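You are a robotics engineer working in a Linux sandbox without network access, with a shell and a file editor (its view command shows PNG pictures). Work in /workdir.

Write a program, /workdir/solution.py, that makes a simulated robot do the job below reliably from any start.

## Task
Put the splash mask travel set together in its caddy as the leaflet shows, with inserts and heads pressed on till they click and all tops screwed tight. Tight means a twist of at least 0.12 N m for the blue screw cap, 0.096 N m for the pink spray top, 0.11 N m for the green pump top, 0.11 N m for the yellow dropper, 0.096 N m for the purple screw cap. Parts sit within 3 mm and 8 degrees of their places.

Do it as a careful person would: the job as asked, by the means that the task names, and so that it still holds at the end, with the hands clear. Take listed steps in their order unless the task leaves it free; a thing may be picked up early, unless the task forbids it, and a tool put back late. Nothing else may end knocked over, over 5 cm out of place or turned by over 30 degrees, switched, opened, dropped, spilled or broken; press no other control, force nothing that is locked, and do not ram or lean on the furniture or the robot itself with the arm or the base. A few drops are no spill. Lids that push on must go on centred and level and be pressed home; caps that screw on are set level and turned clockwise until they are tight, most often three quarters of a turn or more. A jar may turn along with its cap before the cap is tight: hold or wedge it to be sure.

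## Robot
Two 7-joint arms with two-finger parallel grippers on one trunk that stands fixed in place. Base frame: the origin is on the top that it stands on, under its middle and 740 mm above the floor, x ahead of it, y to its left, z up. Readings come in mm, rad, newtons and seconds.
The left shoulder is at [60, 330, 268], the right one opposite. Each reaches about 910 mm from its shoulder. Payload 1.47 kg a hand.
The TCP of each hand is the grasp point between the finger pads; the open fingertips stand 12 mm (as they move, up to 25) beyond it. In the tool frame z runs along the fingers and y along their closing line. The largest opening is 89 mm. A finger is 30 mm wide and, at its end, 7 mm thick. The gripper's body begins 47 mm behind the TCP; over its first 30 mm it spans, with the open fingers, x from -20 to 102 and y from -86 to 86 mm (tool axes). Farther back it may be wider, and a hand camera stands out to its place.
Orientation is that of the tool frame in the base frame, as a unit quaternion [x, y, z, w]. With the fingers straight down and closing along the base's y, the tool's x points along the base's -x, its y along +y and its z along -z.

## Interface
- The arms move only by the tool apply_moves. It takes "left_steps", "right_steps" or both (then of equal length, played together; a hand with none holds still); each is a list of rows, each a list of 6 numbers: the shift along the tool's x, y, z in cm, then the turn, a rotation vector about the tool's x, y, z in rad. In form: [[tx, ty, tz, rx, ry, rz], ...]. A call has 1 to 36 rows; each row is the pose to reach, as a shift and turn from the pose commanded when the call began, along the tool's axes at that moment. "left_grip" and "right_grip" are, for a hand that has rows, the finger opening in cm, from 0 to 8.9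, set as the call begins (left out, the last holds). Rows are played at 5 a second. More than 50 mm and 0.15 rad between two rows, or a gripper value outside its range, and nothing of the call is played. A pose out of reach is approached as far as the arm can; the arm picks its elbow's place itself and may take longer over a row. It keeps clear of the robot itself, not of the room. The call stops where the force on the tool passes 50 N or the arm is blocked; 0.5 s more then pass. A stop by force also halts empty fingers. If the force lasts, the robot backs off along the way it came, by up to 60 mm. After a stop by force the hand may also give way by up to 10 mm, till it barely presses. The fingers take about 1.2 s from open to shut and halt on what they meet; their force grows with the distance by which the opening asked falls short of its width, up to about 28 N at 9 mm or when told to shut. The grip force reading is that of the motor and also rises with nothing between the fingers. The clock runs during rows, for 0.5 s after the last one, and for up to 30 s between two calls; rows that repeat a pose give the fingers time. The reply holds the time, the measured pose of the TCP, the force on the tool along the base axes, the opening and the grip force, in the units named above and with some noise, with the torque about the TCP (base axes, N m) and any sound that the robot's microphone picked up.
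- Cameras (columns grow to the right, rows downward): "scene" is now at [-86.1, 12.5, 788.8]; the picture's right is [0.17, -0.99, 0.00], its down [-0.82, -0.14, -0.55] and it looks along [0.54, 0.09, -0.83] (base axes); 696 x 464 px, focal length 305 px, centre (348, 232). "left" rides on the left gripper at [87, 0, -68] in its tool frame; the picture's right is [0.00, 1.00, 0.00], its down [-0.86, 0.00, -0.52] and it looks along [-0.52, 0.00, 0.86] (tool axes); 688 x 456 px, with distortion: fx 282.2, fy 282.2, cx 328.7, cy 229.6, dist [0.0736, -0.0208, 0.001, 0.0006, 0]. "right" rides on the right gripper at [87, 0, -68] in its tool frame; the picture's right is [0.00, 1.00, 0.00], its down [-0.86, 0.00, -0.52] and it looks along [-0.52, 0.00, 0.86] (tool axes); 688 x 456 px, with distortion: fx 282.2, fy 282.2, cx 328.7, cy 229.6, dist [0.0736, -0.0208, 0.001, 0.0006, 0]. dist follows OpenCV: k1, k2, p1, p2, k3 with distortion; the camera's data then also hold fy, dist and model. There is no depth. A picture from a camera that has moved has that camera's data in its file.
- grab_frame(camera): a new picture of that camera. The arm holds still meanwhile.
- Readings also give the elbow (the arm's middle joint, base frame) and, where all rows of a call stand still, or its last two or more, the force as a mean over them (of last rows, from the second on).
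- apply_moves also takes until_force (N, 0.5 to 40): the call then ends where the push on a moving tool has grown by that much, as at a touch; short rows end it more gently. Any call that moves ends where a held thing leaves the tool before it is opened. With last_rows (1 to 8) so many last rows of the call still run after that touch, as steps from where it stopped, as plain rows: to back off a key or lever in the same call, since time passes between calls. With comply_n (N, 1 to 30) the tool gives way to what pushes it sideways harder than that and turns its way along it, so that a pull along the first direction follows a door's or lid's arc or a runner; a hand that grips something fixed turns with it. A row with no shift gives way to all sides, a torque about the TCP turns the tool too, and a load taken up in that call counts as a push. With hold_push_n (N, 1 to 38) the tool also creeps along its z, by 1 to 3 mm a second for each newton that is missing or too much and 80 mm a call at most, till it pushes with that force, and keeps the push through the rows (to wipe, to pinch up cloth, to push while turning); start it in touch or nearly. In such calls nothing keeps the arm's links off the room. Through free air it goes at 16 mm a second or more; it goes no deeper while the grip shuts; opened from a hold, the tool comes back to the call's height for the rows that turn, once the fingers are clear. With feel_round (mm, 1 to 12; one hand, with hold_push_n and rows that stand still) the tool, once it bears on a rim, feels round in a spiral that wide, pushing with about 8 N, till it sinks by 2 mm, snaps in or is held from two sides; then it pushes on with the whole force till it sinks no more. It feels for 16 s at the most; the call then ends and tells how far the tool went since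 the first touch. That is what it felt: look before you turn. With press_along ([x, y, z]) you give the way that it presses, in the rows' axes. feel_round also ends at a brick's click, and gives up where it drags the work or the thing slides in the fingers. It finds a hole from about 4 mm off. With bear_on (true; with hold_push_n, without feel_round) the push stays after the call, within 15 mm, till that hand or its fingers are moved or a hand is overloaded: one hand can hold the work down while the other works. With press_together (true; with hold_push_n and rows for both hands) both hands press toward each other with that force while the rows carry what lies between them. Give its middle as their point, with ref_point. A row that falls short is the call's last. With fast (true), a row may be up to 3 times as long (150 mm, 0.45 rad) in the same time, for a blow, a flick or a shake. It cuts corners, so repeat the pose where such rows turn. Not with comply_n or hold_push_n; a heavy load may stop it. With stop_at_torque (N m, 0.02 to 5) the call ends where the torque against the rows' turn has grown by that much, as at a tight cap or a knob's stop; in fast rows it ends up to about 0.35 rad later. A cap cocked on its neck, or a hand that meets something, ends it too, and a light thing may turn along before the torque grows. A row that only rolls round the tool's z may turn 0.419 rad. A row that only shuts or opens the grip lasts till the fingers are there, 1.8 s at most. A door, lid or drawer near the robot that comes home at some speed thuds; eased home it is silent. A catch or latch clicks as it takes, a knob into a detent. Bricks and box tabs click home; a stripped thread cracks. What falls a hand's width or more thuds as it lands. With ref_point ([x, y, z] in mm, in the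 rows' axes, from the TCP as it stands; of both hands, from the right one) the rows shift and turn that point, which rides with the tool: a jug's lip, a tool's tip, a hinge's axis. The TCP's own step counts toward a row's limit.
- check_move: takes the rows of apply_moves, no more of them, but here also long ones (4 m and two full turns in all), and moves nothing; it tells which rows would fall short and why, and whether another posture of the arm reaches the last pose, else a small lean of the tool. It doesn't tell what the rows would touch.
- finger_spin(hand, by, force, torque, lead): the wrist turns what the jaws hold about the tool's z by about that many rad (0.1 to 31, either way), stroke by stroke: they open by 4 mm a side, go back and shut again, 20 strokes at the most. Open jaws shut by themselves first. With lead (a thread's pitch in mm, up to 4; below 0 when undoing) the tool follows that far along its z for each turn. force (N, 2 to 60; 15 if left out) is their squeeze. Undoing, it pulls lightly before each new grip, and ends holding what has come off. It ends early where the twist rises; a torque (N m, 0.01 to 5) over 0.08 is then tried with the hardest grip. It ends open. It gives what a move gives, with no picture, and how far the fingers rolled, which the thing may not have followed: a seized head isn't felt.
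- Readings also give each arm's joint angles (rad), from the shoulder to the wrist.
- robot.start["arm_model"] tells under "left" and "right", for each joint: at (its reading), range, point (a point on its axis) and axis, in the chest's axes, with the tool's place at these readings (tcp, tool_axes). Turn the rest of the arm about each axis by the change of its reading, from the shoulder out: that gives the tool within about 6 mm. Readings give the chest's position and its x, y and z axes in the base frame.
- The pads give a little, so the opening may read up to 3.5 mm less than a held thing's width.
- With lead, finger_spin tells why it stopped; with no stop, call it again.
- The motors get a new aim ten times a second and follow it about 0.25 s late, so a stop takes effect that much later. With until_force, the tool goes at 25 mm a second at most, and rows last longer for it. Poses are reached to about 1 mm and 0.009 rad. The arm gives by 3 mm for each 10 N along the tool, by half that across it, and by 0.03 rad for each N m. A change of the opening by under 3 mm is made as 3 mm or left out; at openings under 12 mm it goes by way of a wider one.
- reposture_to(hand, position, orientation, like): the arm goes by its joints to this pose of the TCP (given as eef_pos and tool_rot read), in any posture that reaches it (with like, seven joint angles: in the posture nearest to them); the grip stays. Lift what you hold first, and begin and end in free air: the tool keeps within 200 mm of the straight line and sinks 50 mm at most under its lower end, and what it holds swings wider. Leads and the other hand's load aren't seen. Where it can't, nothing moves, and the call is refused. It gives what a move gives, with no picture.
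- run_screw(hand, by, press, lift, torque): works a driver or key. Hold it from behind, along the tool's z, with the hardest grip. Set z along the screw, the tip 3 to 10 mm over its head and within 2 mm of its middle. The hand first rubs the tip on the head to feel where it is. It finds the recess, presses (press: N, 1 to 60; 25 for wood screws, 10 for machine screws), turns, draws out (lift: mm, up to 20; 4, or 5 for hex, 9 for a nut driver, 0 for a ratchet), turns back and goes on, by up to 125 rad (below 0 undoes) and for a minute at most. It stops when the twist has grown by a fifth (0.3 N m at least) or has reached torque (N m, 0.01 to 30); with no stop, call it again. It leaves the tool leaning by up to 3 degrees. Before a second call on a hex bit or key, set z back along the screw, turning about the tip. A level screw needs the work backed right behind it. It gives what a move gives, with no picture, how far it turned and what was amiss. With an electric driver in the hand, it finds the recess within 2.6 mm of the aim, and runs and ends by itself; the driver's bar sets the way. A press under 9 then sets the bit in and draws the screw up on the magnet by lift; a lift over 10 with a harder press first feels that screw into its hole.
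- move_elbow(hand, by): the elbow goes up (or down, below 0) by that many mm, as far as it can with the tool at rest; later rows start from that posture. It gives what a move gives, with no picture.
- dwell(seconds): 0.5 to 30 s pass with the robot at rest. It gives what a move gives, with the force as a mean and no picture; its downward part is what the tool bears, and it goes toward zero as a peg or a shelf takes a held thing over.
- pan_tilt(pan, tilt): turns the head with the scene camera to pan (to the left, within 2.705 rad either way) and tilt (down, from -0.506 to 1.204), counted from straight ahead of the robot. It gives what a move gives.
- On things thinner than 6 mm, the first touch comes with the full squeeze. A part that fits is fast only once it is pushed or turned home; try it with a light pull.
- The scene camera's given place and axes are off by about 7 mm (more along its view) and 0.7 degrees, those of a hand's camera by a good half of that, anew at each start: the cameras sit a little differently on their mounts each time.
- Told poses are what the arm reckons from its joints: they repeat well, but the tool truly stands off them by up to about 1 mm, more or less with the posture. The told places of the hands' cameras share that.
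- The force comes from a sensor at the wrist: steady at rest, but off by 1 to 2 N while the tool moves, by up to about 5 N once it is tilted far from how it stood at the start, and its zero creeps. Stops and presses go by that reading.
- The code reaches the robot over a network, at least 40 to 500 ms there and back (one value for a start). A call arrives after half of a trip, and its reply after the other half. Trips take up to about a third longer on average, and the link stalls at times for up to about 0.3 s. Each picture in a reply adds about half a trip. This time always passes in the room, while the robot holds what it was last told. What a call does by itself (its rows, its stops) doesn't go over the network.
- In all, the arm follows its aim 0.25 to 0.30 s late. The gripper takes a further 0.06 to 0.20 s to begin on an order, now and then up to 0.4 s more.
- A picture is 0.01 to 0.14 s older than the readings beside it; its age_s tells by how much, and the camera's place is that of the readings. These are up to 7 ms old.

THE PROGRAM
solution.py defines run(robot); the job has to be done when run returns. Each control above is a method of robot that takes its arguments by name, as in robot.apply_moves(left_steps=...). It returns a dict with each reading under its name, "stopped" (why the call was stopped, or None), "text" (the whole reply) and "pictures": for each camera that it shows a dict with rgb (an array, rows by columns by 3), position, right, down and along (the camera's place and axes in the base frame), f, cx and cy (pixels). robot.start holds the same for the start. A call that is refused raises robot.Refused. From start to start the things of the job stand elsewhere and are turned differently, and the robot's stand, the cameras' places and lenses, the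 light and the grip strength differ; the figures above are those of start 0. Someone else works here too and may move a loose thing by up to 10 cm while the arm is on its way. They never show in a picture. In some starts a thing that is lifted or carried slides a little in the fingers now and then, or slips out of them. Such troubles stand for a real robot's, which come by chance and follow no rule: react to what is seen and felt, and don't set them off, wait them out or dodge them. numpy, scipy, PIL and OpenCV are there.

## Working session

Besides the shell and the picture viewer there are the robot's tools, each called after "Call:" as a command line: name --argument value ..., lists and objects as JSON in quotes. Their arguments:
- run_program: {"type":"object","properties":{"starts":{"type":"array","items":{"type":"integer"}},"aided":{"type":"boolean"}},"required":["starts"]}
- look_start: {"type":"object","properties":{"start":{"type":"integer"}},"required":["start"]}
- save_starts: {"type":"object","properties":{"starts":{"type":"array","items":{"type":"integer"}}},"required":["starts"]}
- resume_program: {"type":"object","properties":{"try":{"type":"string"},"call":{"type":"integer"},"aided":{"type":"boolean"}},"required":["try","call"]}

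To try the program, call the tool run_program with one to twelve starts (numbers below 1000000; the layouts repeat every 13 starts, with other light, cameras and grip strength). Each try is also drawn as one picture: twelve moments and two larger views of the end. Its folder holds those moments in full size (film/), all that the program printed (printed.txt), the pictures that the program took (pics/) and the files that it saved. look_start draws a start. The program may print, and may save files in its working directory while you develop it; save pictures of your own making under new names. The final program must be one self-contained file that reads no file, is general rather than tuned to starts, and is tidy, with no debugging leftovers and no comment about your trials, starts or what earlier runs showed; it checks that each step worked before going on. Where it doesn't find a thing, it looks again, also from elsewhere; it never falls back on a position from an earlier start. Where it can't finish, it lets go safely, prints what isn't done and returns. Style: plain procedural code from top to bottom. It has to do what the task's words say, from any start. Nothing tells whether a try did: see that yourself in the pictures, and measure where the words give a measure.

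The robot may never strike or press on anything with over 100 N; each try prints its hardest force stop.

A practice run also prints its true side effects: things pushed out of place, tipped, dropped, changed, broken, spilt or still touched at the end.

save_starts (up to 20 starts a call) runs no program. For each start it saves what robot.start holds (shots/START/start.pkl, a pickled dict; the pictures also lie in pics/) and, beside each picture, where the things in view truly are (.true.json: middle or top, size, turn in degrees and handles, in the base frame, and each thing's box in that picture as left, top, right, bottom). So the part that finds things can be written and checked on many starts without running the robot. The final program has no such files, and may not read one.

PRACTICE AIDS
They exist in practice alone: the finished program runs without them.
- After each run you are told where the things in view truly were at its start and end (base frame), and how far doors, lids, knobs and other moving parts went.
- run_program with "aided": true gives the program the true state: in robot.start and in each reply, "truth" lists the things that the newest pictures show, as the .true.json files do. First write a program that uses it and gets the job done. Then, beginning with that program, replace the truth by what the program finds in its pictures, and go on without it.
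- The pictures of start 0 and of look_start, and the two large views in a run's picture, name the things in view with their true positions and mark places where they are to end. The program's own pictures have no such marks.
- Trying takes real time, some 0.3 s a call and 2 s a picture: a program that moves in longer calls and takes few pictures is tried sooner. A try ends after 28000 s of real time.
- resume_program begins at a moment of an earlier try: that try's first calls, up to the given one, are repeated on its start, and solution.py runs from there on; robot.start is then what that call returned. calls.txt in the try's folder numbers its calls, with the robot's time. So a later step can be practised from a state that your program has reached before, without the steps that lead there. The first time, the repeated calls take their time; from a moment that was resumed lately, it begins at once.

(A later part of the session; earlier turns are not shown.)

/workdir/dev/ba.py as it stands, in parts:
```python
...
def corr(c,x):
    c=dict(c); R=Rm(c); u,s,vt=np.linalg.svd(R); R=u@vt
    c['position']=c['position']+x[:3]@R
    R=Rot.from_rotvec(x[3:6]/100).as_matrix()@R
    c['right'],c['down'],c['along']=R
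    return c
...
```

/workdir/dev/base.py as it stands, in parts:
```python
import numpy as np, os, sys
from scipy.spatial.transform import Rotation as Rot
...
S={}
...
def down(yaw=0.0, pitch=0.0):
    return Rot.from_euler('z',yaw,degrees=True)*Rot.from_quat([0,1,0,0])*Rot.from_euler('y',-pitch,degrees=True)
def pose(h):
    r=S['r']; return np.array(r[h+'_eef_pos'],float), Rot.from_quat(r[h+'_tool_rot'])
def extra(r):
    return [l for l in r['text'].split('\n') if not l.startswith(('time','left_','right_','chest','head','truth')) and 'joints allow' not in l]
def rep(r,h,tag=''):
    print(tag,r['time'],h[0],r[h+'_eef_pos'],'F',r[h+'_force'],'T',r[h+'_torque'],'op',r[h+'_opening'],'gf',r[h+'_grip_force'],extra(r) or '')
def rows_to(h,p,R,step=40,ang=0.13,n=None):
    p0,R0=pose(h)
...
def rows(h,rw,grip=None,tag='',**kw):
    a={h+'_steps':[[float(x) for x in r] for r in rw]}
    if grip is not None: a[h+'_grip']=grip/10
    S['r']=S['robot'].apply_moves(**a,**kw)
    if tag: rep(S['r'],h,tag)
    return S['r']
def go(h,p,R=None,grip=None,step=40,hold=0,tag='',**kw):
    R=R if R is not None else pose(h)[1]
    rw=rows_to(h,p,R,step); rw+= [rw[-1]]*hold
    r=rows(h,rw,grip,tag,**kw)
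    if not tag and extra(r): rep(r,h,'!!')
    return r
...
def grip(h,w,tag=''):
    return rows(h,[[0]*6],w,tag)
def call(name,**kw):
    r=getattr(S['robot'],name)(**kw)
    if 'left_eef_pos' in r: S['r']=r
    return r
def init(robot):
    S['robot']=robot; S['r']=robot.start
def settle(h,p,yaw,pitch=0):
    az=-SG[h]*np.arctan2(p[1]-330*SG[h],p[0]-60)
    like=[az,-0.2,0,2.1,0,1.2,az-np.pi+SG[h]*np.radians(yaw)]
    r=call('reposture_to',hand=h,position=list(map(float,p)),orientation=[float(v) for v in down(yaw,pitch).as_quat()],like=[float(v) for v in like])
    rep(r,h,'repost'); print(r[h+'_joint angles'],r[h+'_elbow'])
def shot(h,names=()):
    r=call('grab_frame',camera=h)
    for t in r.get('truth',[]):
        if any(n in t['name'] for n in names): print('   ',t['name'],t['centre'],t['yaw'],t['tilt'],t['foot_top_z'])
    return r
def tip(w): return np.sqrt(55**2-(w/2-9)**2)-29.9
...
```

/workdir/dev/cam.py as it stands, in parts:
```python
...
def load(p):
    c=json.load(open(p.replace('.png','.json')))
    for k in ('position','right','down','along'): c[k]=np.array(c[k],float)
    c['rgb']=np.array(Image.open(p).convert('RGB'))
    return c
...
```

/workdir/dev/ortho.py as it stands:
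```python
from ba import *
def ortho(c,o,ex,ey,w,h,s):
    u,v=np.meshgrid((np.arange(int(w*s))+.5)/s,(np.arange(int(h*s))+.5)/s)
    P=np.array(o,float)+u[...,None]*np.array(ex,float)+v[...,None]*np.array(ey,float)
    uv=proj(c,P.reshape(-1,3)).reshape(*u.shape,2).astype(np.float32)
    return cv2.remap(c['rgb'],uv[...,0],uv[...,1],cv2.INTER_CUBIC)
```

View /workdir/dev/a.png

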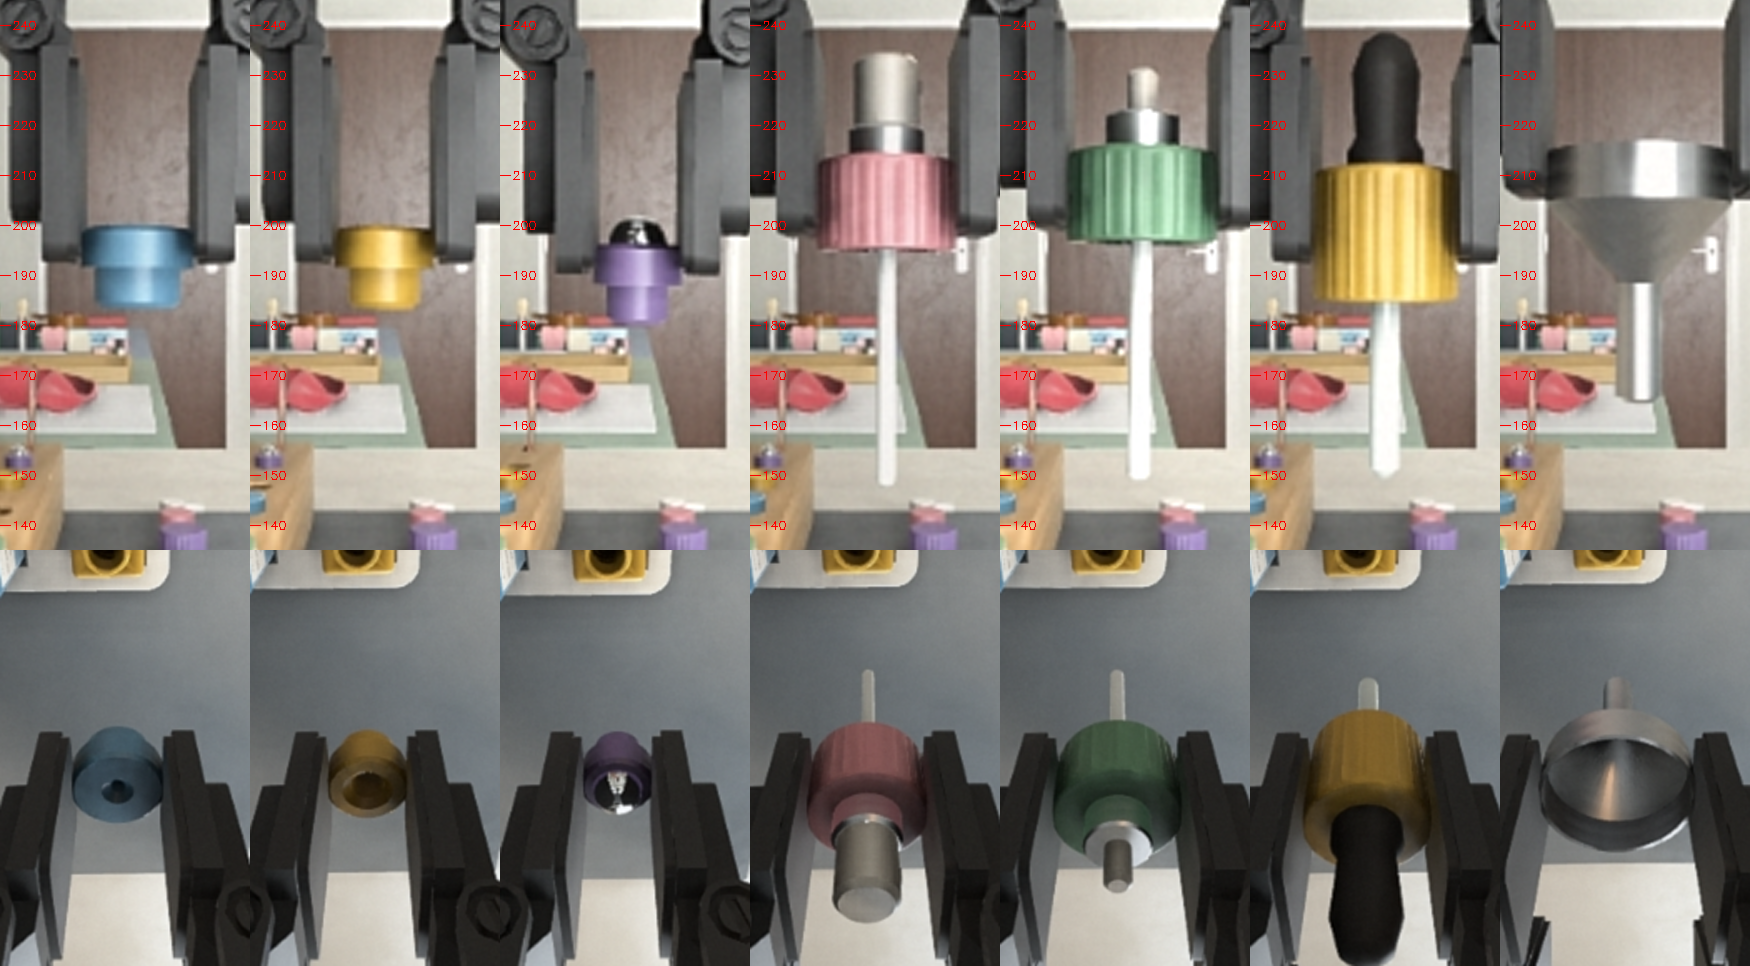

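```bash
cd /workdir; cat > dev/t3.py <<'EOF'
from ortho import *
x=np.load('dev/x.npy')
L=lambda n: corr(load(f'runs/004_start0/pics/{n}_left.png'),x)
def p(n,u,v): return (L(n),(687-u,455-v))
print('TR',tri([p('007',486,31),p('010',1309-688,29)]))
print('TL',tri([p('010',746-688,31),p('012',1588-1376,30)]))
print('BR',tri([p('007',479,408),p('010',1294-688,409),p('019',1855-1376,296)]))
print('BL',tri([p('010',775-688,418),p('012',1597-1376,409),p('014',218,297)]))
EOF
python3 dev/t3.py; python3 -c "
from PIL import Image
a=Image.open('shots/1/pics/000_scene.png').crop((130,200,560,464)).resize((860,528),Image.LANCZOS)
import glob; print(sorted(glob.glob('runs/007_start0/film/*')))
b=Image.open(sorted(glob.glob('runs/007_start0/film/*'))[11]).convert('RGB'); print(b.size)
b=b.crop((100,200,530,464)).resize((860,528),Image.LANCZOS)
W=Image.new('RGB',(1720,528)); W.paste(a,(0,0)); W.paste(b,(860,0)); W.save('dev/a.png')
"
```

```text
TR [106.27 228.69 263.6 ]
TL [ 121.1  -177.92  264.81]
BR [256.37 226.98   5.02]
BL [ 254.58 -191.61    4.72]
['runs/007_start0/film/00_0s.png', 'runs/007_start0/film/01_17s.png', 'runs/007_start0/film/02_39s.png', 'runs/007_start0/film/03_56s.png', 'runs/007_start0/film/04_74s.png', 'runs/007_start0/film/05_92s.png', 'runs/007_start0/film/06_120s.png', 'runs/007_start0/film/07_143s.png', 'runs/007_start0/film/08_170s.png', 'runs/007_start0/film/09_201s.png', 'runs/007_start0/film/10_254s.png', 'runs/007_start0/film/11_287s.png']
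(640, 400)
```

View /workdir/dev/a.png

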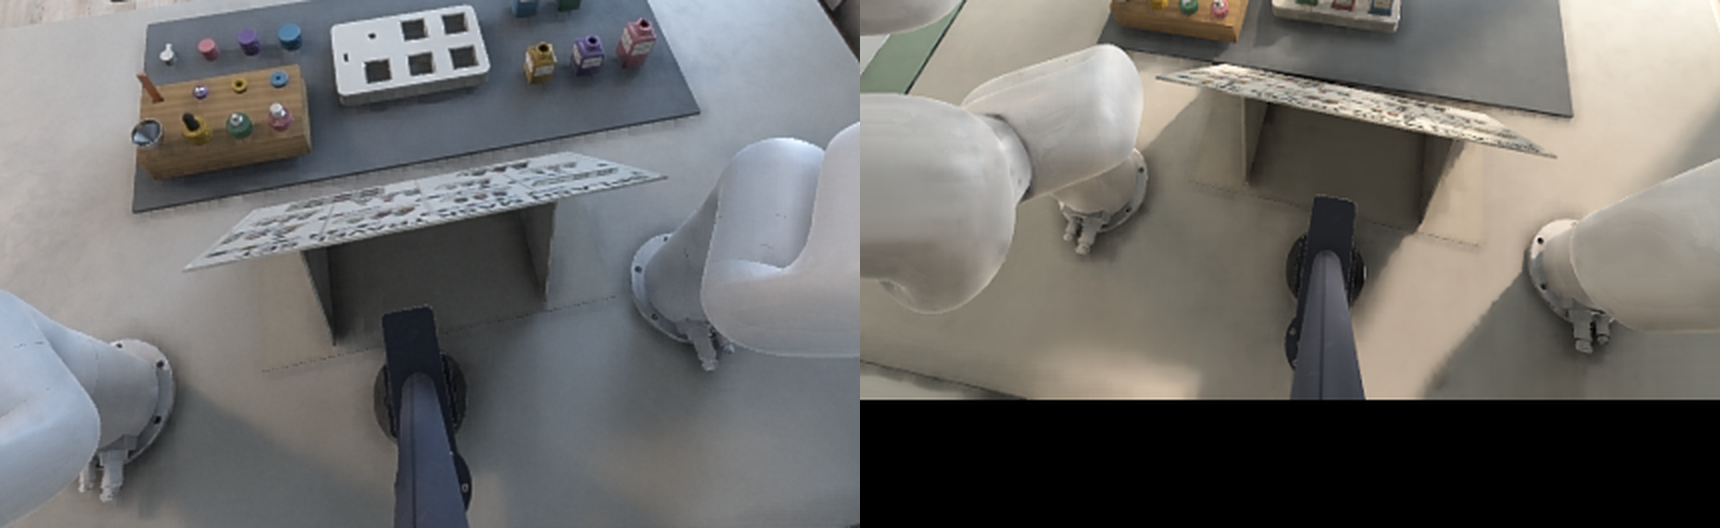

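```bash
cd /workdir; cat > dev/t4.py <<'EOF'
from ortho import *
ims=[]
for s in (5,1,7,9):
    c=load(f'shots/{s}/pics/000_scene.png'); d=pickle.load(open(f'shots/{s}/start.pkl','rb'))
    im=np.ascontiguousarray(ortho(c,[200,480,265],[0,-1,0],[-1,0,0],960,300,1.0))
    a=lambda X,Y:(int(480-Y),int(200-X))
    for y in (330,-330):
        for r in (2,100,125,150): cv2.circle(im,a(60,y),r,(255,0,0),1)
    for y in range(-300,301,50): cv2.line(im,a(200,y),a(190,y),(255,0,0)); cv2.putText(im,str(y),a(178,y+12),0,0.4,(255,255,0))
    cv2.putText(im,f"{s} L{d['left_joint angles'][:3]} R{d['right_joint angles'][:3]}",(250,290),0,0.5,(255,255,0))
    ims.append(im)
Image.fromarray(np.vstack([np.hstack(ims[:2]),np.hstack(ims[2:])])).save('dev/a.png')
for s in range(13):
    d=pickle.load(open(f'shots/{s}/start.pkl','rb')); print(s,d['left_joint angles'],d['right_joint angles'],d['head pan, tilt'])
EOF
python3 dev/t4.py
```

```text
0 [0.386, -0.639, -0.194, 2.229, -0.115, 1.545, -2.908] [0.812, 0.932, -1.358, 1.381, 0.904, 1.517, 2.662] [0.168, 0.988]
1 [0.885, -0.489, -0.278, 2.119, -0.129, 1.496, -2.494] [0.942, -0.314, -0.276, 2.1, -0.086, 1.349, -2.443] [-0.175, 0.979]
2 [1.11, -0.946, -0.581, 2.204, -0.471, 1.772, -2.499] [-0.684, 0.693, 0.997, 1.41, -0.583, 1.349, -2.81] [0.037, 0.894]
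3 [1.038, -0.827, -0.572, 2.213, -0.415, 1.662, -2.557] [1.85, -0.857, -1.464, 1.918, -0.864, 1.422, -2.527] [0.344, 0.798]
4 [0.949, -0.674, -0.733, 2.21, -0.433, 1.477, -2.763] [1.833, -0.641, -1.422, 1.719, -0.632, 1.538, -2.67] [0.262, 0.81]
5 [1.002, -0.923, -0.927, 2.276, -0.693, 1.545, -2.794] [0.983, -0.543, -0.806, 2.243, -0.398, 1.314, -2.782] [0.19, 0.955]
6 [1.223, -1.005, -0.698, 2.155, -0.593, 1.817, -2.503] [-0.794, 0.874, 1.281, 1.388, -0.831, 1.473, -2.691] [0.044, 0.948]
7 [1.78, -0.777, -1.141, 2.049, -0.691, 1.501, -2.304] [0.866, -0.297, -0.213, 2.157, -0.065, 1.276, -2.459] [-0.058, 0.972]
8 [0.801, -0.649, -0.454, 2.262, -0.269, 1.48, -2.69] [-0.745, 0.771, 1.134, 1.401, -0.696, 1.4, -2.752] [-0.119, 0.918]
9 [1.332, -0.447, -1.002, 2.108, -0.387, 1.306, -2.656] [1.449, -0.377, -0.867, 2.061, -0.293, 1.342, -2.456] [-0.084, 0.977]
10 [0.805, -0.567, -0.614, 2.325, -0.325, 1.309, -2.787] [0.145, 0.213, 0.515, 1.674, -0.106, 1.285, -2.459] [0.11, 0.962]
11 [1.033, -0.829, -0.771, 2.227, -0.538, 1.578, -2.693] [0.639, 0.653, -0.913, 1.415, 0.518, 1.323, 2.843] [0.148, 0.99]
12 [1.25, -0.948, -0.637, 2.169, -0.517, 1.782, -2.417] [0.607, 0.627, -0.855, 1.421, 0.476, 1.307, 2.864] [0.168, 1.051]
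```

View /workdir/dev/a.png

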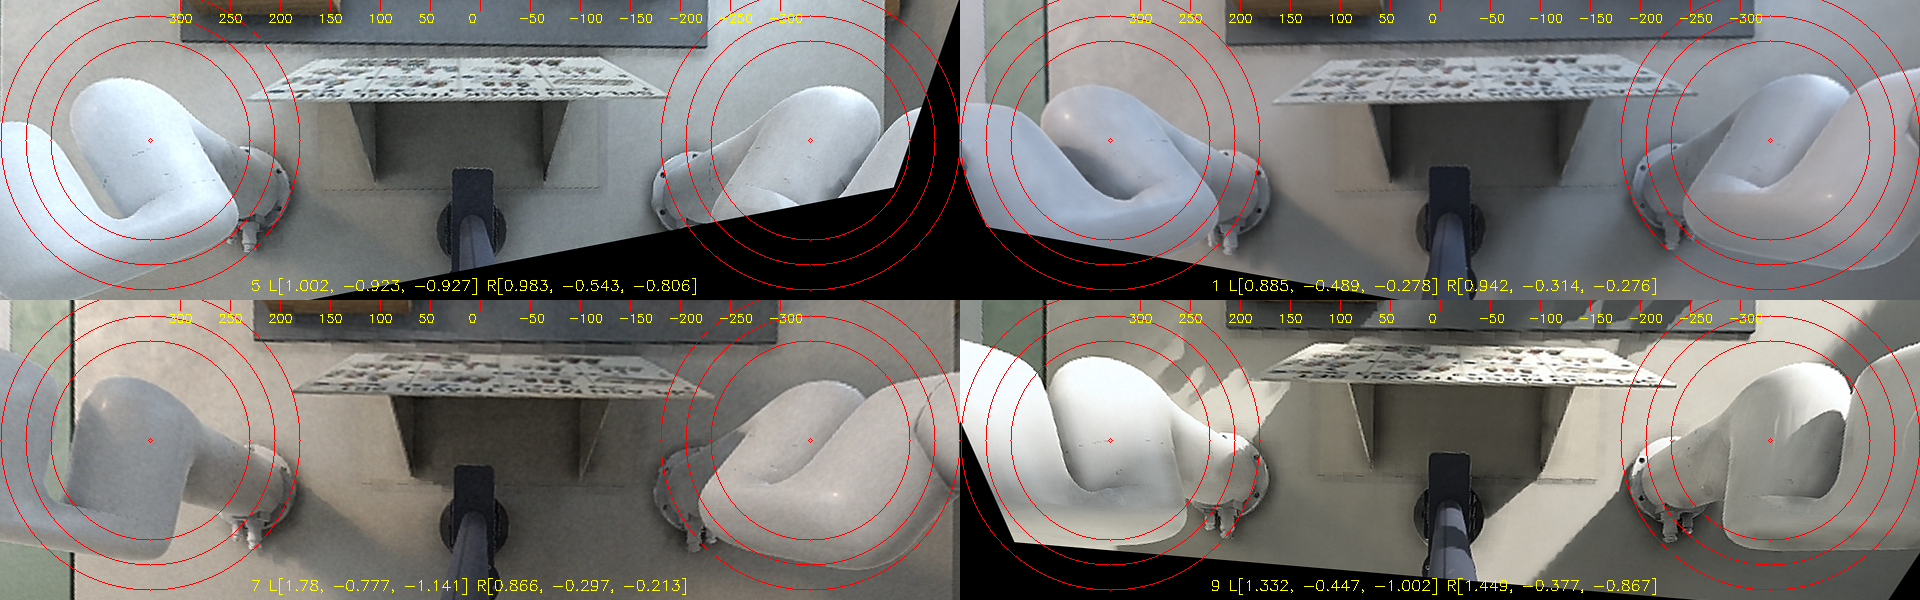

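```bash
cd /workdir; python3 - <<'EOF'
s=open('dev/base.py').read()
s=s.replace("like=[az,-0.2,0,2.1,0,1.2,az-np.pi","like=[0.9,-0.2,az-0.9,2.1,0,1.2,az-np.pi")
s=s.replace("    rep(r,h,'repost'); print(r[h+'_joint angles'],r[h+'_elbow'])","    print('repost',r['time'],round(time.time()-T0),r[h+'_eef_pos'],r[h+'_joint angles'],r[h+'_elbow'],extra(r) or '')")
s=s.replace("import numpy as np, os, sys","import numpy as np, os, sys, time\nT0=time.time()")
s=s.replace("print(tag,r['time'],h[0]","print(tag,r['time'],round(time.time()-T0),h[0]")
s=s.replace("extra(r) or '')\ndef rows_to","[e[:150] for e in extra(r)] or '')\ndef rows_to")
open('dev/base.py','w').write(s)
EOF
cat > dev/e5.py <<'EOF'
def run(robot):
    init(robot)
    settle('right',[520,-190,200],-240,45)
    h='left'; R=down(90)
    for name,p,w,q,top in (('ball',(405,326),18,(474,27),82),('wiper',(405,274),20,(474,-35),82),('reducer',(405,222),23,(412,-35),108)):
        z=65.5+tip(w); seat=top+1.5+tip(w)
        settle(h,[*p,170],90)
        go(h,[*p,z+20],R,grip=w+10); go(h,[*p,z],R,step=10)
        grip(h,0,'grip '+name)
        go(h,[*p,170],R)
        settle(h,[*q,170],90)
        go(h,[*q,seat+13],R); go(h,[*q,seat+11],R,tag='over'); shot('left',[name])
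        go(h,[*q,seat-3],R,step=2,until_force=4,tag='touch')
        for i in range(5):
            rows(h,[[0,0,0.2,0,0,0]]*2,tag='push')
        go(h,[*q,seat],R,grip=w+10,hold=3,tag='open')
        go(h,[*q,170],R); shot('left',[name])
    for name,p,w,q,top in (('green pump',(341,274),30,(412,89),102),('pink spray top',(341,222),28,(412,27),102)):
        z=67+tip(w)
        settle(h,[*p,170],90)
        go(h,[*p,z+30],R,grip=w+10); go(h,[*p,z],R,step=15)
        grip(h,0,'grip '+name)
        go(h,[*p,200],R)
        settle(h,[*q,200],90)
        go(h,[*q,top+z-16+5],R,tag='over'); shot('left',[name])
        go(h,[*q,top+z-64+6],R,step=15,tag='near'); 
        go(h,[*q,top+z-64-16],R,step=2,until_force=5,tag='touch'); shot('right',[name])
        if name[0]=='g':
            r=call('finger_spin',hand=h,by=20,force=20,torque=0.14,lead=3); rep(r,h,'spin'); print(extra(r),pose(h)[1].as_euler('zyx',degrees=True)); shot('right',[name,'green travel'])
        else:
            for k in range(8):
                r=rows(h,[[0,0,0,0,0,0.3*(i+1)] for i in range(4)],hold_push_n=5,stop_at_torque=0.14,tag='turn')
                if r['stopped']: break
                if k%1==0:
                    grip(h,w+8); rows(h,[[0,0,0,0,0,-0.4*(i+1)] for i in range(3)]); grip(h,0,'regrip')
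            shot('right',[name,'pink travel'])
            grip(h,w+10,'open')
        go(h,[*q,200],R)
EOF
cat dev/base.py dev/e5.py > solution.py
```

```text
(no output)
```

Call:
resume_program --try "runs/006_start0" --call 82 --aided true

```text
start 0: the program ran to its end; ended at 277 s after 96 calls; force stops 0; side effects: none; picture: runs/008_start0/film.png
truly, at the start (base frame, mm): blue travel bottle middle [503.0, -150.0, 54.0], turned 90.0 degrees; pink travel bottle middle [383.0, -280.0, 51.0], turned 90.0 degrees; green travel bottle middle [503.0, -220.0, 51.0], turned 90.0 degrees; yellow travel bottle middle [383.0, -140.0, 41.0], turned 90.0 degrees; purple travel bottle middle [383.0, -210.0, 41.0], turned 90.0 degrees; small funnel middle [341.0, 382.0, 69.0], turned 90.0 degrees; cream spatula middle [407.0, 382.0, 84.0], turned 90.0 degrees; blue flow reducer middle [405.0, 222.0, 64.0], turned 90.0 degrees; yellow dropper wiper middle [405.0, 274.0, 64.0], turned 90.0 degrees; purple ball insert middle [405.0, 326.0, 67.0], turned 90.0 degrees; blue screw cap middle [508.0, 210.0, 22.0], turned 90.0 degrees; pink spray top middle [341.0, 222.0, 60.0], turned 90.0 degrees; green pump top middle [341.0, 274.0, 58.0], turned 90.0 degrees; yellow dropper middle [341.0, 326.0, 73.0], turned 90.0 degrees; purple screw cap middle [508.0, 270.0, 25.0], turned 90.0 degrees; pink spray hood middle [508.0, 330.0, 21.0], turned 90.0 degrees
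truly, at the end (base frame, mm): blue travel bottle middle [412.0, -36.0, 62.0], turned 90.0 degrees; pink travel bottle middle [412.0, 27.0, 59.0], turned 91.0 degrees; green travel bottle middle [412.0, 89.0, 59.0], turned 92.0 degrees; yellow travel bottle middle [473.0, -35.0, 49.0], turned 90.0 degrees; purple travel bottle middle [473.0, 26.0, 49.0], turned 90.0 degrees; small funnel middle [341.0, 382.0, 69.0], turned 90.0 degrees; cream spatula middle [407.0, 382.0, 84.0], turned 90.0 degrees; blue flow reducer middle [412.0, -36.0, 108.0], turned 89.0 degrees; yellow dropper wiper middle [473.0, -35.0, 83.0], turned 91.0 degrees; purple ball insert middle [473.0, 27.0, 86.0], turned 89.0 degrees; blue screw cap middle [508.0, 210.0, 22.0], turned 90.0 degrees; pink spray top middle [412.0, 27.0, 87.0], turned -129.0 degrees; green pump top middle [412.0, 89.0, 82.0], turned -88.0 degrees; yellow dropper middle [341.0, 326.0, 73.0], turned 90.0 degrees; purple screw cap middle [508.0, 270.0, 25.0], turned 90.0 degrees; pink spray hood middle [508.0, 330.0, 21.0], turned 90.0 degrees
asked; the commanded pose now lies on the row's line, as far along as t"]
    green pump top [412.0, 89.0, 86.0] 90.0 0 [45.0, 128.0]
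spin 236.0 365 l [411.7, 90.0, 117.0] F [-0.3, 0.2, 0.1] T [-0.02, -0.05, 0.01] op 44.8 gf 0.0 ['fingers rolled: 9.058', 'strokes: 6', 'stopped: the twist at the wrist rose to the torque asked for']
['fingers rolled: 9.058', 'strokes: 6', 'stopped: the twist at the wrist rose to the torque asked for'] [ 32.41  -0.14 179.92]
    green travel bottle [412.0, 89.0, 59.0] 92.0 0 [16.0, 102.0]
    green pump top [412.0, 89.0, 82.0] -88.0 0 [41.0, 124.0]
repost 240.1 374 [340.5, 221.5, 170.0] [0.89, -0.593, -0.504, 2.69, -0.321, 1.009, -0.932] [-0.1, 444.1, 536.9] 
grip pink spray top 244.0 380 l [341.4, 222.1, 92.2] F [-0.4, 0.6, 0.4] T [-0.08, -0.06, 0.0] op 28.0 gf 27.9 
repost 247.8 388 [411.8, 27.4, 199.9] [0.826, 0.012, -0.115, 2.11, 0.002, 1.021, -0.86] [101.9, 293.0, 559.9] 
over 248.8 391 l [412.0, 27.1, 183.4] F [-0.4, 0.5, -0.2] T [-0.07, -0.04, -0.01] op 28.0 gf 28.3 
    pink spray top [412.0, 27.0, 151.0] 90.0 0 [108.0, 195.0]
near 251.3 397 l [413.1, 26.4, 135.9] F [-0.4, 0.4, -0.1] T [-0.05, -0.05, 0.0] op 28.0 gf 27.7 
touch 254.3 405 l [412.1, 26.9, 120.7] F [-0.7, 0.7, 0.8] T [-0.09, -0.09, 0.0] op 28.0 gf 28.7 ["stopped in row 11 (left hand): the force on the tool changed by as much as was asked; the commanded pose now lies on the row's line, as far along as t"]
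    pink spray top [412.0, 27.0, 88.0] 90.0 0 [45.0, 132.0]
turn 256.1 416 l [412.2, 27.3, 120.2] F [-0.2, 0.8, 4.3] T [0.13, -0.03, 0.02] op 28.0 gf 27.1 
regrip 260.4 427 l [411.7, 27.0, 118.1] F [-0.1, -0.1, 0.7] T [0.0, -0.09, 0.02] op 28.0 gf 28.3 
turn 261.9 434 l [412.1, 27.8, 117.3] F [-1.4, 1.4, 4.0] T [0.19, 0.01, 0.03] op 27.6 gf 28.3 
regrip 266.7 444 l [411.3, 27.1, 115.0] F [0.1, -0.3, 0.1] T [0.06, -0.04, 0.0] op 27.6 gf 27.7 
turn 268.2 451 l [411.9, 27.2, 114.0] F [-1.7, 1.2, 3.8] T [0.06, 0.1, 0.02] op 27.6 gf 28.2 
regrip 272.5 464 l [411.7, 26.8, 112.9] F [1.0, -0.1, 1.9] T [-0.05, -0.02, 0.0] op 27.6 gf 27.8 
turn 273.6 471 l [411.8, 26.9, 112.8] F [0.2, -0.3, 1.2] T [-0.02, -0.12, -0.03] op 27.6 gf 27.9 ['stopped in row 3 (left hand): the torque grew by the amount asked; the commanded pose is now the measured one']
    pink travel bottle [412.0, 27.0, 59.0] 92.0 0 [16.0, 102.0]
    pink spray top [412.0, 27.0, 87.0] -128.0 0 [43.0, 130.0]
open 275.2 478 l [411.8, 26.9, 112.8] F [-0.5, 0.5, 0.2] T [-0.06, -0.08, 0.0] op 37.7 gf 0.0
```

```bash
cd /workdir; cat runs/008*/printed.txt | cut -c1-260
```

```text
repost 100.3 4 [519.3, -189.9, 200.1] [0.204, 0.358, -0.255, 1.772, 0.719, 1.553, 0.775] [209.9, -313.1, 525.0] 
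repost 101.9 6 [405.1, 325.4, 169.7] [0.754, -0.456, -0.709, 2.552, -0.354, 0.979, -1.267] [15.8, 419.0, 549.0] 
grip ball 106.3 13 l [405.0, 326.4, 90.7] F [-0.3, -0.3, 0.5] T [0.05, -0.06, 0.01] op 18.1 gf 27.6 
repost 110.1 20 [473.9, 27.8, 170.9] [0.583, 0.201, 0.051, 1.962, -0.01, 0.983, -0.932] [150.0, 266.9, 545.0] 
over 113.0 26 l [473.3, 27.5, 119.2] F [-0.1, -0.1, 0.5] T [0.02, -0.04, 0.0] op 18.1 gf 27.8 
    purple ball insert [473.0, 27.0, 97.0] 90.0 2 [85.0, 108.0]
touch 115.7 36 l [474.8, 26.6, 109.3] F [-0.1, 0.5, 1.2] T [-0.04, 0.01, 0.0] op 18.1 gf 28.0 ["stopped in row 7 (left hand): the force on the tool changed by as much as was asked; the commanded pose now lies on the row's line, as far along as th"]
push 116.8 40 l [474.6, 26.8, 109.1] F [-0.5, 1.0, 4.0] T [-0.09, -0.02, 0.01] op 18.1 gf 27.7 
push 118.0 46 l [474.8, 26.7, 109.0] F [-0.6, 0.6, 6.9] T [-0.02, 0.0, 0.01] op 18.1 gf 27.6 
push 119.1 50 l [475.3, 26.5, 108.9] F [-1.5, 1.5, 10.4] T [0.02, 0.03, 0.02] op 18.1 gf 27.5 
push 120.2 54 l [475.8, 26.1, 108.7] F [-3.2, 2.9, 13.6] T [0.01, 0.05, 0.01] op 18.1 gf 28.1 
push 121.3 58 l [475.8, 26.0, 108.6] F [-3.4, 3.9, 17.1] T [0.09, 0.12, 0.01] op 18.1 gf 27.8 
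open 122.8 61 l [472.1, 27.5, 98.8] F [-0.5, 0.3, 0.0] T [-0.04, -0.09, 0.01] op 28.0 gf 0.1 
    purple ball insert [473.0, 27.0, 86.0] 89.0 0 [75.0, 97.0]
repost 125.8 65 [405.3, 274.3, 170.3] [0.475, -0.351, -0.305, 2.552, -0.129, 0.927, -1.309] [18.9, 369.1, 560.1] 
grip wiper 129.7 69 l [405.1, 274.3, 90.2] F [-0.8, 0.5, 0.9] T [-0.06, -0.11, 0.01] op 20.0 gf 28.3 
repost 133.3 76 [474.9, -34.2, 170.0] [0.735, 0.321, -0.016, 1.799, 0.002, 1.016, -0.85] [165.9, 235.0, 530.2] 
over 136.2 81 l [474.1, -35.9, 119.7] F [-0.5, 0.0, 0.4] T [0.0, -0.09, 0.01] op 20.0 gf 27.8 
    yellow dropper wiper [474.0, -37.0, 94.0] 90.0 1 [86.0, 102.0]
touch 139.2 92 l [474.4, -35.0, 109.1] F [-0.3, 0.2, 1.2] T [-0.01, -0.02, 0.0] op 20.0 gf 27.7 ["stopped in row 8 (left hand): the force on the tool changed by as much as was asked; the commanded pose now lies on the row's line, as far along as th"]
push 140.3 97 l [474.8, -35.3, 109.0] F [-0.3, 0.9, 3.8] T [-0.03, 0.02, 0.0] op 20.0 gf 28.2 
push 141.4 102 l [474.6, -35.3, 108.9] F [-0.2, 0.4, 6.1] T [0.01, -0.02, 0.0] op 20.0 gf 28.2 
push 142.5 106 l [475.3, -35.7, 108.5] F [-1.4, 1.2, 10.0] T [0.11, 0.01, 0.0] op 20.0 gf 27.9 
push 143.6 111 l [476.1, -35.8, 108.6] F [-2.1, 2.3, 12.8] T [0.13, 0.08, -0.01] op 20.0 gf 28.2 
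push 144.7 116 l [475.9, -35.7, 108.5] F [-2.9, 2.5, 15.4] T [0.14, 0.04, 0.0] op 20.0 gf 28.3 
open 146.2 118 l [472.6, -34.1, 98.8] F [-0.1, -0.2, 0.1] T [0.04, -0.03, 0.0] op 30.0 gf 0.1 
    yellow dropper wiper [474.0, -35.0, 83.0] 91.0 0 [75.0, 91.0]
repost 149.3 124 [404.9, 222.9, 170.2] [0.536, -0.297, -0.227, 2.513, -0.086, 0.92, -1.203] [33.9, 359.0, 562.9] 
grip reducer 153.0 130 l [405.7, 222.1, 90.6] F [-0.4, 0.2, 0.3] T [-0.02, -0.06, 0.01] op 23.2 gf 28.4 
repost 156.4 136 [412.0, -34.3, 170.1] [0.74, 0.183, 0.066, 1.988, -0.016, 0.976, -0.759] [134.8, 257.1, 547.1] 
over 159.0 142 l [412.0, -34.8, 145.9] F [-0.2, 0.0, -0.5] T [0.02, -0.03, 0.0] op 23.2 gf 27.6 
    blue flow reducer [412.0, -35.0, 120.0] 89.0 0 [112.0, 128.0]
touch 161.8 152 l [412.2, -35.7, 135.5] F [0.1, 0.1, 1.3] T [0.02, 0.01, -0.01] op 23.2 gf 28.3 ["stopped in row 8 (left hand): the force on the tool changed by as much as was asked; the commanded pose now lies on the row's line, as far along as th"]
push 162.9 156 l [412.2, -35.7, 135.4] F [-0.3, 0.2, 3.7] T [-0.01, -0.02, 0.0] op 23.2 gf 28.2 
push 164.2 161 l [412.4, -36.2, 135.3] F [-0.1, 1.3, 6.6] T [0.02, 0.02, 0.0] op 23.2 gf 28.0 
push 165.3 166 l [412.8, -36.4, 135.2] F [-0.8, 1.8, 9.6] T [0.05, 0.0, 0.0] op 23.2 gf 27.8 
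push 166.4 172 l [413.5, -36.5, 135.0] F [-1.1, 1.6, 12.7] T [0.04, 0.04, 0.0] op 23.2 gf 27.6 
push 167.6 177 l [413.3, -36.2, 134.0] F [-2.0, 2.8, 14.8] T [0.12, 0.0, 0.01] op 23.2 gf 28.4 ['heard: snap']
open 169.1 181 l [410.8, -34.1, 125.8] F [-0.2, 0.3, -0.3] T [-0.03, -0.03, 0.0] op 33.2 gf 0.1 
    blue flow reducer [413.0, -36.0, 108.0] 89.0 0 [100.0, 116.0]
repost 172.6 188 [340.8, 274.1, 169.9] [0.754, -0.67, -0.532, 2.726, -0.377, 1.047, -1.056] [-29.1, 450.0, 526.0] 
grip green pump 176.5 196 l [340.9, 274.1, 92.0] F [0.1, 0.1, 0.2] T [-0.01, 0.01, 0.01] op 30.0 gf 28.5 
repost 180.2 204 [411.8, 89.7, 200.0] [0.843, -0.115, -0.237, 2.246, -0.033, 1.009, -0.942] [81.0, 325.1, 564.9] 
over 181.9 207 l [412.5, 87.5, 182.5] F [0.0, -0.1, 0.1] T [0.02, 0.0, 0.01] op 30.0 gf 28.2 
    green pump top [412.0, 87.0, 148.0] 90.0 1 [107.0, 190.0]
near 183.7 211 l [411.6, 89.6, 136.2] F [0.1, 0.1, 0.4] T [-0.01, 0.01, 0.01] op 30.0 gf 28.5 
touch 186.6 220 l [412.1, 88.9, 120.7] F [-0.3, 0.2, 0.8] T [0.0, 0.0, 0.01] op 30.0 gf 27.7 ["stopped in row 11 (left hand): the force on the tool changed by as much as was asked; the commanded pose now lies on the row's line, as far along as t"]
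    green pump top [412.0, 89.0, 86.0] 90.0 0 [45.0, 128.0]
spin 236.0 365 l [411.7, 90.0, 117.0] F [-0.3, 0.2, 0.1] T [-0.02, -0.05, 0.01] op 44.8 gf 0.0 ['fingers rolled: 9.058', 'strokes: 6', 'stopped: the twist at the wrist rose to the torque asked for']
['fingers rolled: 9.058', 'strokes: 6', 'stopped: the twist at the wrist rose to the torque asked for'] [ 32.41  -0.14 179.92]
    green travel bottle [412.0, 89.0, 59.0] 92.0 0 [16.0, 102.0]
    green pump top [412.0, 89.0, 82.0] -88.0 0 [41.0, 124.0]
repost 240.1 374 [340.5, 221.5, 170.0] [0.89, -0.593, -0.504, 2.69, -0.321, 1.009, -0.932] [-0.1, 444.1, 536.9] 
grip pink spray top 244.0 380 l [341.4, 222.1, 92.2] F [-0.4, 0.6, 0.4] T [-0.08, -0.06, 0.0] op 28.0 gf 27.9 
repost 247.8 388 [411.8, 27.4, 199.9] [0.826, 0.012, -0.115, 2.11, 0.002, 1.021, -0.86] [101.9, 293.0, 559.9] 
over 248.8 391 l [412.0, 27.1, 183.4] F [-0.4, 0.5, -0.2] T [-0.07, -0.04, -0.01] op 28.0 gf 28.3 
    pink spray top [412.0, 27.0, 151.0] 90.0 0 [108.0, 195.0]
near 251.3 397 l [413.1, 26.4, 135.9] F [-0.4, 0.4, -0.1] T [-0.05, -0.05, 0.0] op 28.0 gf 27.7 
touch 254.3 405 l [412.1, 26.9, 120.7] F [-0.7, 0.7, 0.8] T [-0.09, -0.09, 0.0] op 28.0 gf 28.7 ["stopped in row 11 (left hand): the force on the tool changed by as much as was asked; the commanded pose now lies on the row's line, as far along as t"]
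    pink spray top [412.0, 27.0, 88.0] 90.0 0 [45.0, 132.0]
turn 256.1 416 l [412.2, 27.3, 120.2] F [-0.2, 0.8, 4.3] T [0.13, -0.03, 0.02] op 28.0 gf 27.1 
regrip 260.4 427 l [411.7, 27.0, 118.1] F [-0.1, -0.1, 0.7] T [0.0, -0.09, 0.02] op 28.0 gf 28.3 
turn 261.9 434 l [412.1, 27.8, 117.3] F [-1.4, 1.4, 4.0] T [0.19, 0.01, 0.03] op 27.6 gf 28.3 
regrip 266.7 444 l [411.3, 27.1, 115.0] F [0.1, -0.3, 0.1] T [0.06, -0.04, 0.0] op 27.6 gf 27.7 
turn 268.2 451 l [411.9, 27.2, 114.0] F [-1.7, 1.2, 3.8] T [0.06, 0.1, 0.02] op 27.6 gf 28.2 
regrip 272.5 464 l [411.7, 26.8, 112.9] F [1.0, -0.1, 1.9] T [-0.05, -0.02, 0.0] op 27.6 gf 27.8 
turn 273.6 471 l [411.8, 26.9, 112.8] F [0.2, -0.3, 1.2] T [-0.02, -0.12, -0.03] op 27.6 gf 27.9 ['stopped in row 3 (left hand): the torque grew by the amount asked; the commanded pose is now the measured one']
    pink travel bottle [412.0, 27.0, 59.0] 92.0 0 [16.0, 102.0]
    pink spray top [412.0, 27.0, 87.0] -128.0 0 [43.0, 130.0]
open 275.2 478 l [411.8, 26.9, 112.8] F [-0.5, 0.5, 0.2] T [-0.06, -0.08, 0.0] op 37.7 gf 0.0 
```

```bash
cd /workdir; cat >> dev/base.py <<'EOF'
def press(h,name):
    for f in (15,22,29,36):
        r=rows(h,[[0]*6]*5,hold_push_n=f,tag='press%d'%f)
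        if 'heard' in r['text']: break
    rows(h,[[0]*6],tag='rest')
def pick(h,p,zt,w,yaw,zc,name):
    z=zt+tip(w); R=down(yaw)
    settle(h,[*p,zc],yaw)
    go(h,[*p,z+15],R,grip=w+10); go(h,[*p,z],R,step=10)
    grip(h,0,'grip '+name)
    go(h,[*p,zc],R)
    return z
def release(h,w,q,zc):
    F=S['r'][h+'_force'][2]
    if F>3: rows(h,[[0,0,-F*0.06,0,0,0]],tag='unload')
    grip(h,w+10); go(h,[*q,zc])
EOF
cat > dev/e6.py <<'EOF'
def run(robot):
    init(robot)
    settle('right',[520,-190,200],-240,45)
    h='left'; R=down(90)
    for name,p,w,q,top in (('ball',(405,326),18,(474,27),82),('wiper',(405,274),20,(474,-35),82),('reducer',(405,222),23,(412,-35),108)):
        z=pick(h,p,65.5,w,90,170,name); seat=top+1.5+tip(w)
        settle(h,[*q,170],90)
        go(h,[*q,seat+14],R); go(h,[*q,seat-1],R,step=4,until_force=5,tag='touch')
        press(h,name); release(h,w,q,170); shot('left',[name])
    for name,p,w,q,top,z0,zt,tube in (('green pump',(341,274),30,(412,89),102,64,68,48),('pink spray top',(341,222),28,(412,27),102,64,68,48),
         ('purple screw',(508,270),27,(474,27),82,8,22,14),('yellow dropper',(341,326),29,(474,-35),82,64,74,44),('blue screw',(508,210),32,(412,-35),108,8,17,8)):
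        z=pick(h,p,zt,w,270,200,name)-z0
        settle(h,[*q,200],300); R=down(300)
        go(h,[*q,top+z+tube+5],R,tag='over')
        go(h,[*q,top+z+2],R,step=10,until_force=5,tag='near')
        go(h,[*q,top+z-16],R,step=3,until_force=4,tag='touch'); shot('right',[name])
        tot=0; done=False
        for stroke in range(3):
            for k in range(2):
                y0=pose(h)[1]; st=0.2
                r=rows(h,[[0,0,(0.15 if k==0 else 0)+st*(i+1)*0.3/6.283,0,0,st*(i+1)] for i in range(13)],stop_at_torque=0.05,tag='turn')
                tot+=(y0.inv()*pose(h)[1]).as_rotvec()[2]; print('tot',round(tot,2),r[h+'_joint angles'])
                if r['stopped']: done=True; break
            if done: break
            grip(h,w+8); rows(h,[[0,0,0,0,0,-0.4*(i+1)] for i in range(13)]); go(h,[*q,pose(h)[0][2]],R); grip(h,0,'regrip')
        for k in range(10):
            r=rows(h,[[0,0,0,0,0,0.06]]*2,tag='step')
            if abs(r[h+'_torque'][2])>0.19: break
        grip(h,w+10,'open'); go(h,[*q,200]); shot('left',[name,name.split()[0]+' travel'])
    R=down(180)
    for name,p,w,q,top in (('white',(508,390),18,(412,89),124),('hood',(508,330),23,(412,27),122)):
        z=pick(h,p,14,w,180,190,name)-8
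        settle(h,[*q,190],180)
        go(h,[*q,top+z+8],R,tag='over'); shot('right',[name]); shot('left'); go(h,[*q,top+z-20],R,step=3,until_force=5,tag='touch')
        press(h,name); release(h,w,q,190); shot('left',[name])
    for name,p,w,q,zt,yaw in (('spatula',(407,382),4,(443,131),104,90),('funnel',(341,382),38,(474,89),85,180)):
        z=pick(h,p,zt,w,yaw,220,name)-44
        settle(h,[*q,220],180)
        go(h,[*q,38+z+10],R,tag='over'); shot('left',[name]); go(h,[*q,12+z],R,step=4,until_force=4,tag='touch')
        release(h,w,q,220); shot('left',[name])
    settle(h,[400,300,260],90); shot('right')
EOF
cat dev/base.py dev/e6.py > solution.py
```

```text
(no output)
```

Call:
resume_program --try "runs/006_start0" --call 82 --aided true

```text
start 0: the program ran to its end; ended at 477 s after 239 calls; force stops 0; side effects: none; picture: runs/009_start0/film.png
truly, at the start (base frame, mm): blue travel bottle middle [503.0, -150.0, 54.0], turned 90.0 degrees; pink travel bottle middle [383.0, -280.0, 51.0], turned 90.0 degrees; green travel bottle middle [503.0, -220.0, 51.0], turned 90.0 degrees; yellow travel bottle middle [383.0, -140.0, 41.0], turned 90.0 degrees; purple travel bottle middle [383.0, -210.0, 41.0], turned 90.0 degrees; small funnel middle [341.0, 382.0, 69.0], turned 90.0 degrees; cream spatula middle [407.0, 382.0, 84.0], turned 90.0 degrees; blue flow reducer middle [405.0, 222.0, 64.0], turned 90.0 degrees; yellow dropper wiper middle [405.0, 274.0, 64.0], turned 90.0 degrees; purple ball insert middle [405.0, 326.0, 67.0], turned 90.0 degrees; blue screw cap middle [508.0, 210.0, 22.0], turned 90.0 degrees; pink spray top middle [341.0, 222.0, 60.0], turned 90.0 degrees; green pump top middle [341.0, 274.0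, 58.0], turned 90.0 degrees; yellow dropper middle [341.0, 326.0, 73.0], turned 90.0 degrees; purple screw cap middle [508.0, 270.0, 25.0], turned 90.0 degrees; pink spray hood middle [508.0, 330.0, 21.0], turned 90.0 degrees
truly, at the end (base frame, mm): blue travel bottle middle [412.0, -35.0, 62.0], turned 88.0 degrees; pink travel bottle middle [412.0, 26.0, 59.0], turned 89.0 degrees; green travel bottle middle [412.0, 89.0, 59.0], turned 89.0 degrees; yellow travel bottle middle [474.0, -35.0, 49.0], turned 88.0 degrees; purple travel bottle middle [474.0, 27.0, 49.0], turned 88.0 degrees; small funnel middle [474.0, 88.0, 45.0], turned 90.0 degrees; cream spatula middle [443.0, 129.0, 60.0], turned 180.0 degrees; blue screw cap middle [412.0, -35.0, 108.0], turned -58.0 degrees; pink spray top middle [412.0, 26.0, 84.0], turned -61.0 degrees; green pump top middle [412.0, 89.0, 82.0], turned 4.0 degrees; yellow dropper middle [474.0, -35.0, 78.0], turned -63.0 degrees; purple screw cap middle [474.0, 27.0, 89.0], turned 67.0 degrees; pink spray hood middle [412.0, 26.0, 120.0], turned 90.0 degrees; white pump head middle [419.0, 88.0, 123.0], turned 88.0 degrees; travel set board middle [433.0, 40.0, 32.0], turned 90.0 degrees; travel caddy middle [443.0, 40.0, 24.0], turned 90.0 degrees
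30.8 998 l [411.6, 26.3, 160.7] F [-0.6, 0.3, 0.1] T [-0.04, -0.09, 0.01] op 22.8 gf 27.9 
    pink spray hood [411.0, 25.0, 143.0] 90.0 1 [130.0, 156.0]
touch 433.8 1006 l [412.8, 26.4, 142.9] F [-0.4, 1.2, 0.9] T [-0.13, -0.07, 0.0] op 22.8 gf 27.9 ["stopped in row 9 (left hand): the force on the tool changed by as much as was asked; the commanded pose now lies on the row's line, as far along as th"]
press15 435.5 1011 l [413.6, 26.0, 137.5] F [-2.5, 4.1, 14.5] T [0.11, 0.03, 0.02] op 22.8 gf 27.7 ['heard: snap']
rest 436.4 1013 l [413.6, 26.0, 137.5] F [-2.3, 4.0, 14.6] T [0.1, 0.0, 0.02] op 22.8 gf 27.7 
unload 437.3 1016 l [412.1, 26.9, 137.8] F [-0.1, 1.2, 0.5] T [0.05, -0.2, 0.03] op 22.8 gf 27.7 
    pink spray hood [412.0, 26.0, 120.0] 90.0 0 [107.0, 133.0]
repost 443.1 1024 [407.0, 381.9, 220.6] [0.728, -0.562, -0.768, 2.431, -0.414, 1.171, -1.356] [-9.0, 440.1, 536.1] 
grip spatula 447.0 1032 l [406.2, 382.2, 128.1] F [-1.8, 0.5, 0.2] T [-0.06, 0.04, 0.01] op 4.1 gf 25.7 
repost 451.4 1043 [443.1, 130.5, 220.2] [0.826, -0.122, -0.333, 2.192, -0.042, 1.065, 0.511] [82.2, 332.1, 565.0] 
over 452.7 1045 l [443.0, 131.9, 132.4] F [-0.6, -0.3, -0.2] T [0.04, -0.09, 0.01] op 4.1 gf 25.4 
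    cream spatula [443.0, 131.0, 88.0] -180.0 0 [48.0, 128.0]
touch 455.5 1052 l [443.0, 131.0, 104.2] F [-0.5, 0.7, 1.1] T [-0.06, -0.04, 0.01] op 4.1 gf 25.5 ["stopped in row 9 (left hand): the force on the tool changed by as much as was asked; the commanded pose now lies on the row's line, as far along as th"]
    cream spatula [443.0, 129.0, 60.0] 180.0 2 [20.0, 100.0]
repost 460.0 1062 [341.2, 382.3, 219.9] [0.447, -0.757, -0.534, 2.615, -0.377, 1.234, 0.171] [-81.1, 426.8, 511.8] 
grip funnel 463.8 1067 l [341.5, 382.1, 109.5] F [-1.1, 0.0, 0.6] T [0.04, -0.14, 0.01] op 37.9 gf 27.9 
repost 467.1 1074 [473.4, 87.4, 219.7] [0.681, 0.042, -0.15, 2.016, 0.005, 1.086, 0.529] [115.1, 296.1, 559.0] 
over 468.5 1076 l [474.9, 89.7, 113.1] F [-0.5, 0.2, 0.2] T [-0.01, -0.07, 0.01] op 37.9 gf 27.7 
    small funnel [474.0, 89.0, 73.0] 90.0 1 [48.0, 98.0]
touch 471.2 1084 l [474.5, 89.7, 85.4] F [-0.8, 0.8, 0.9] T [0.03, -0.19, 0.01] op 37.9 gf 28.2 ["stopped in row 9 (left hand): the force on the tool changed by as much as was asked; the commanded pose now lies on the row's line, as far along as th"]
    small funnel [474.0, 88.0, 45.0] 90.0 0 [20.0, 70.0]
repost 477.1 1095 [399.8, 299.6, 259.6] [0.716, -0.538, -0.525, 2.377, -0.271, 1.255, -1.229] [-5.9, 423.0, 543.2]
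```

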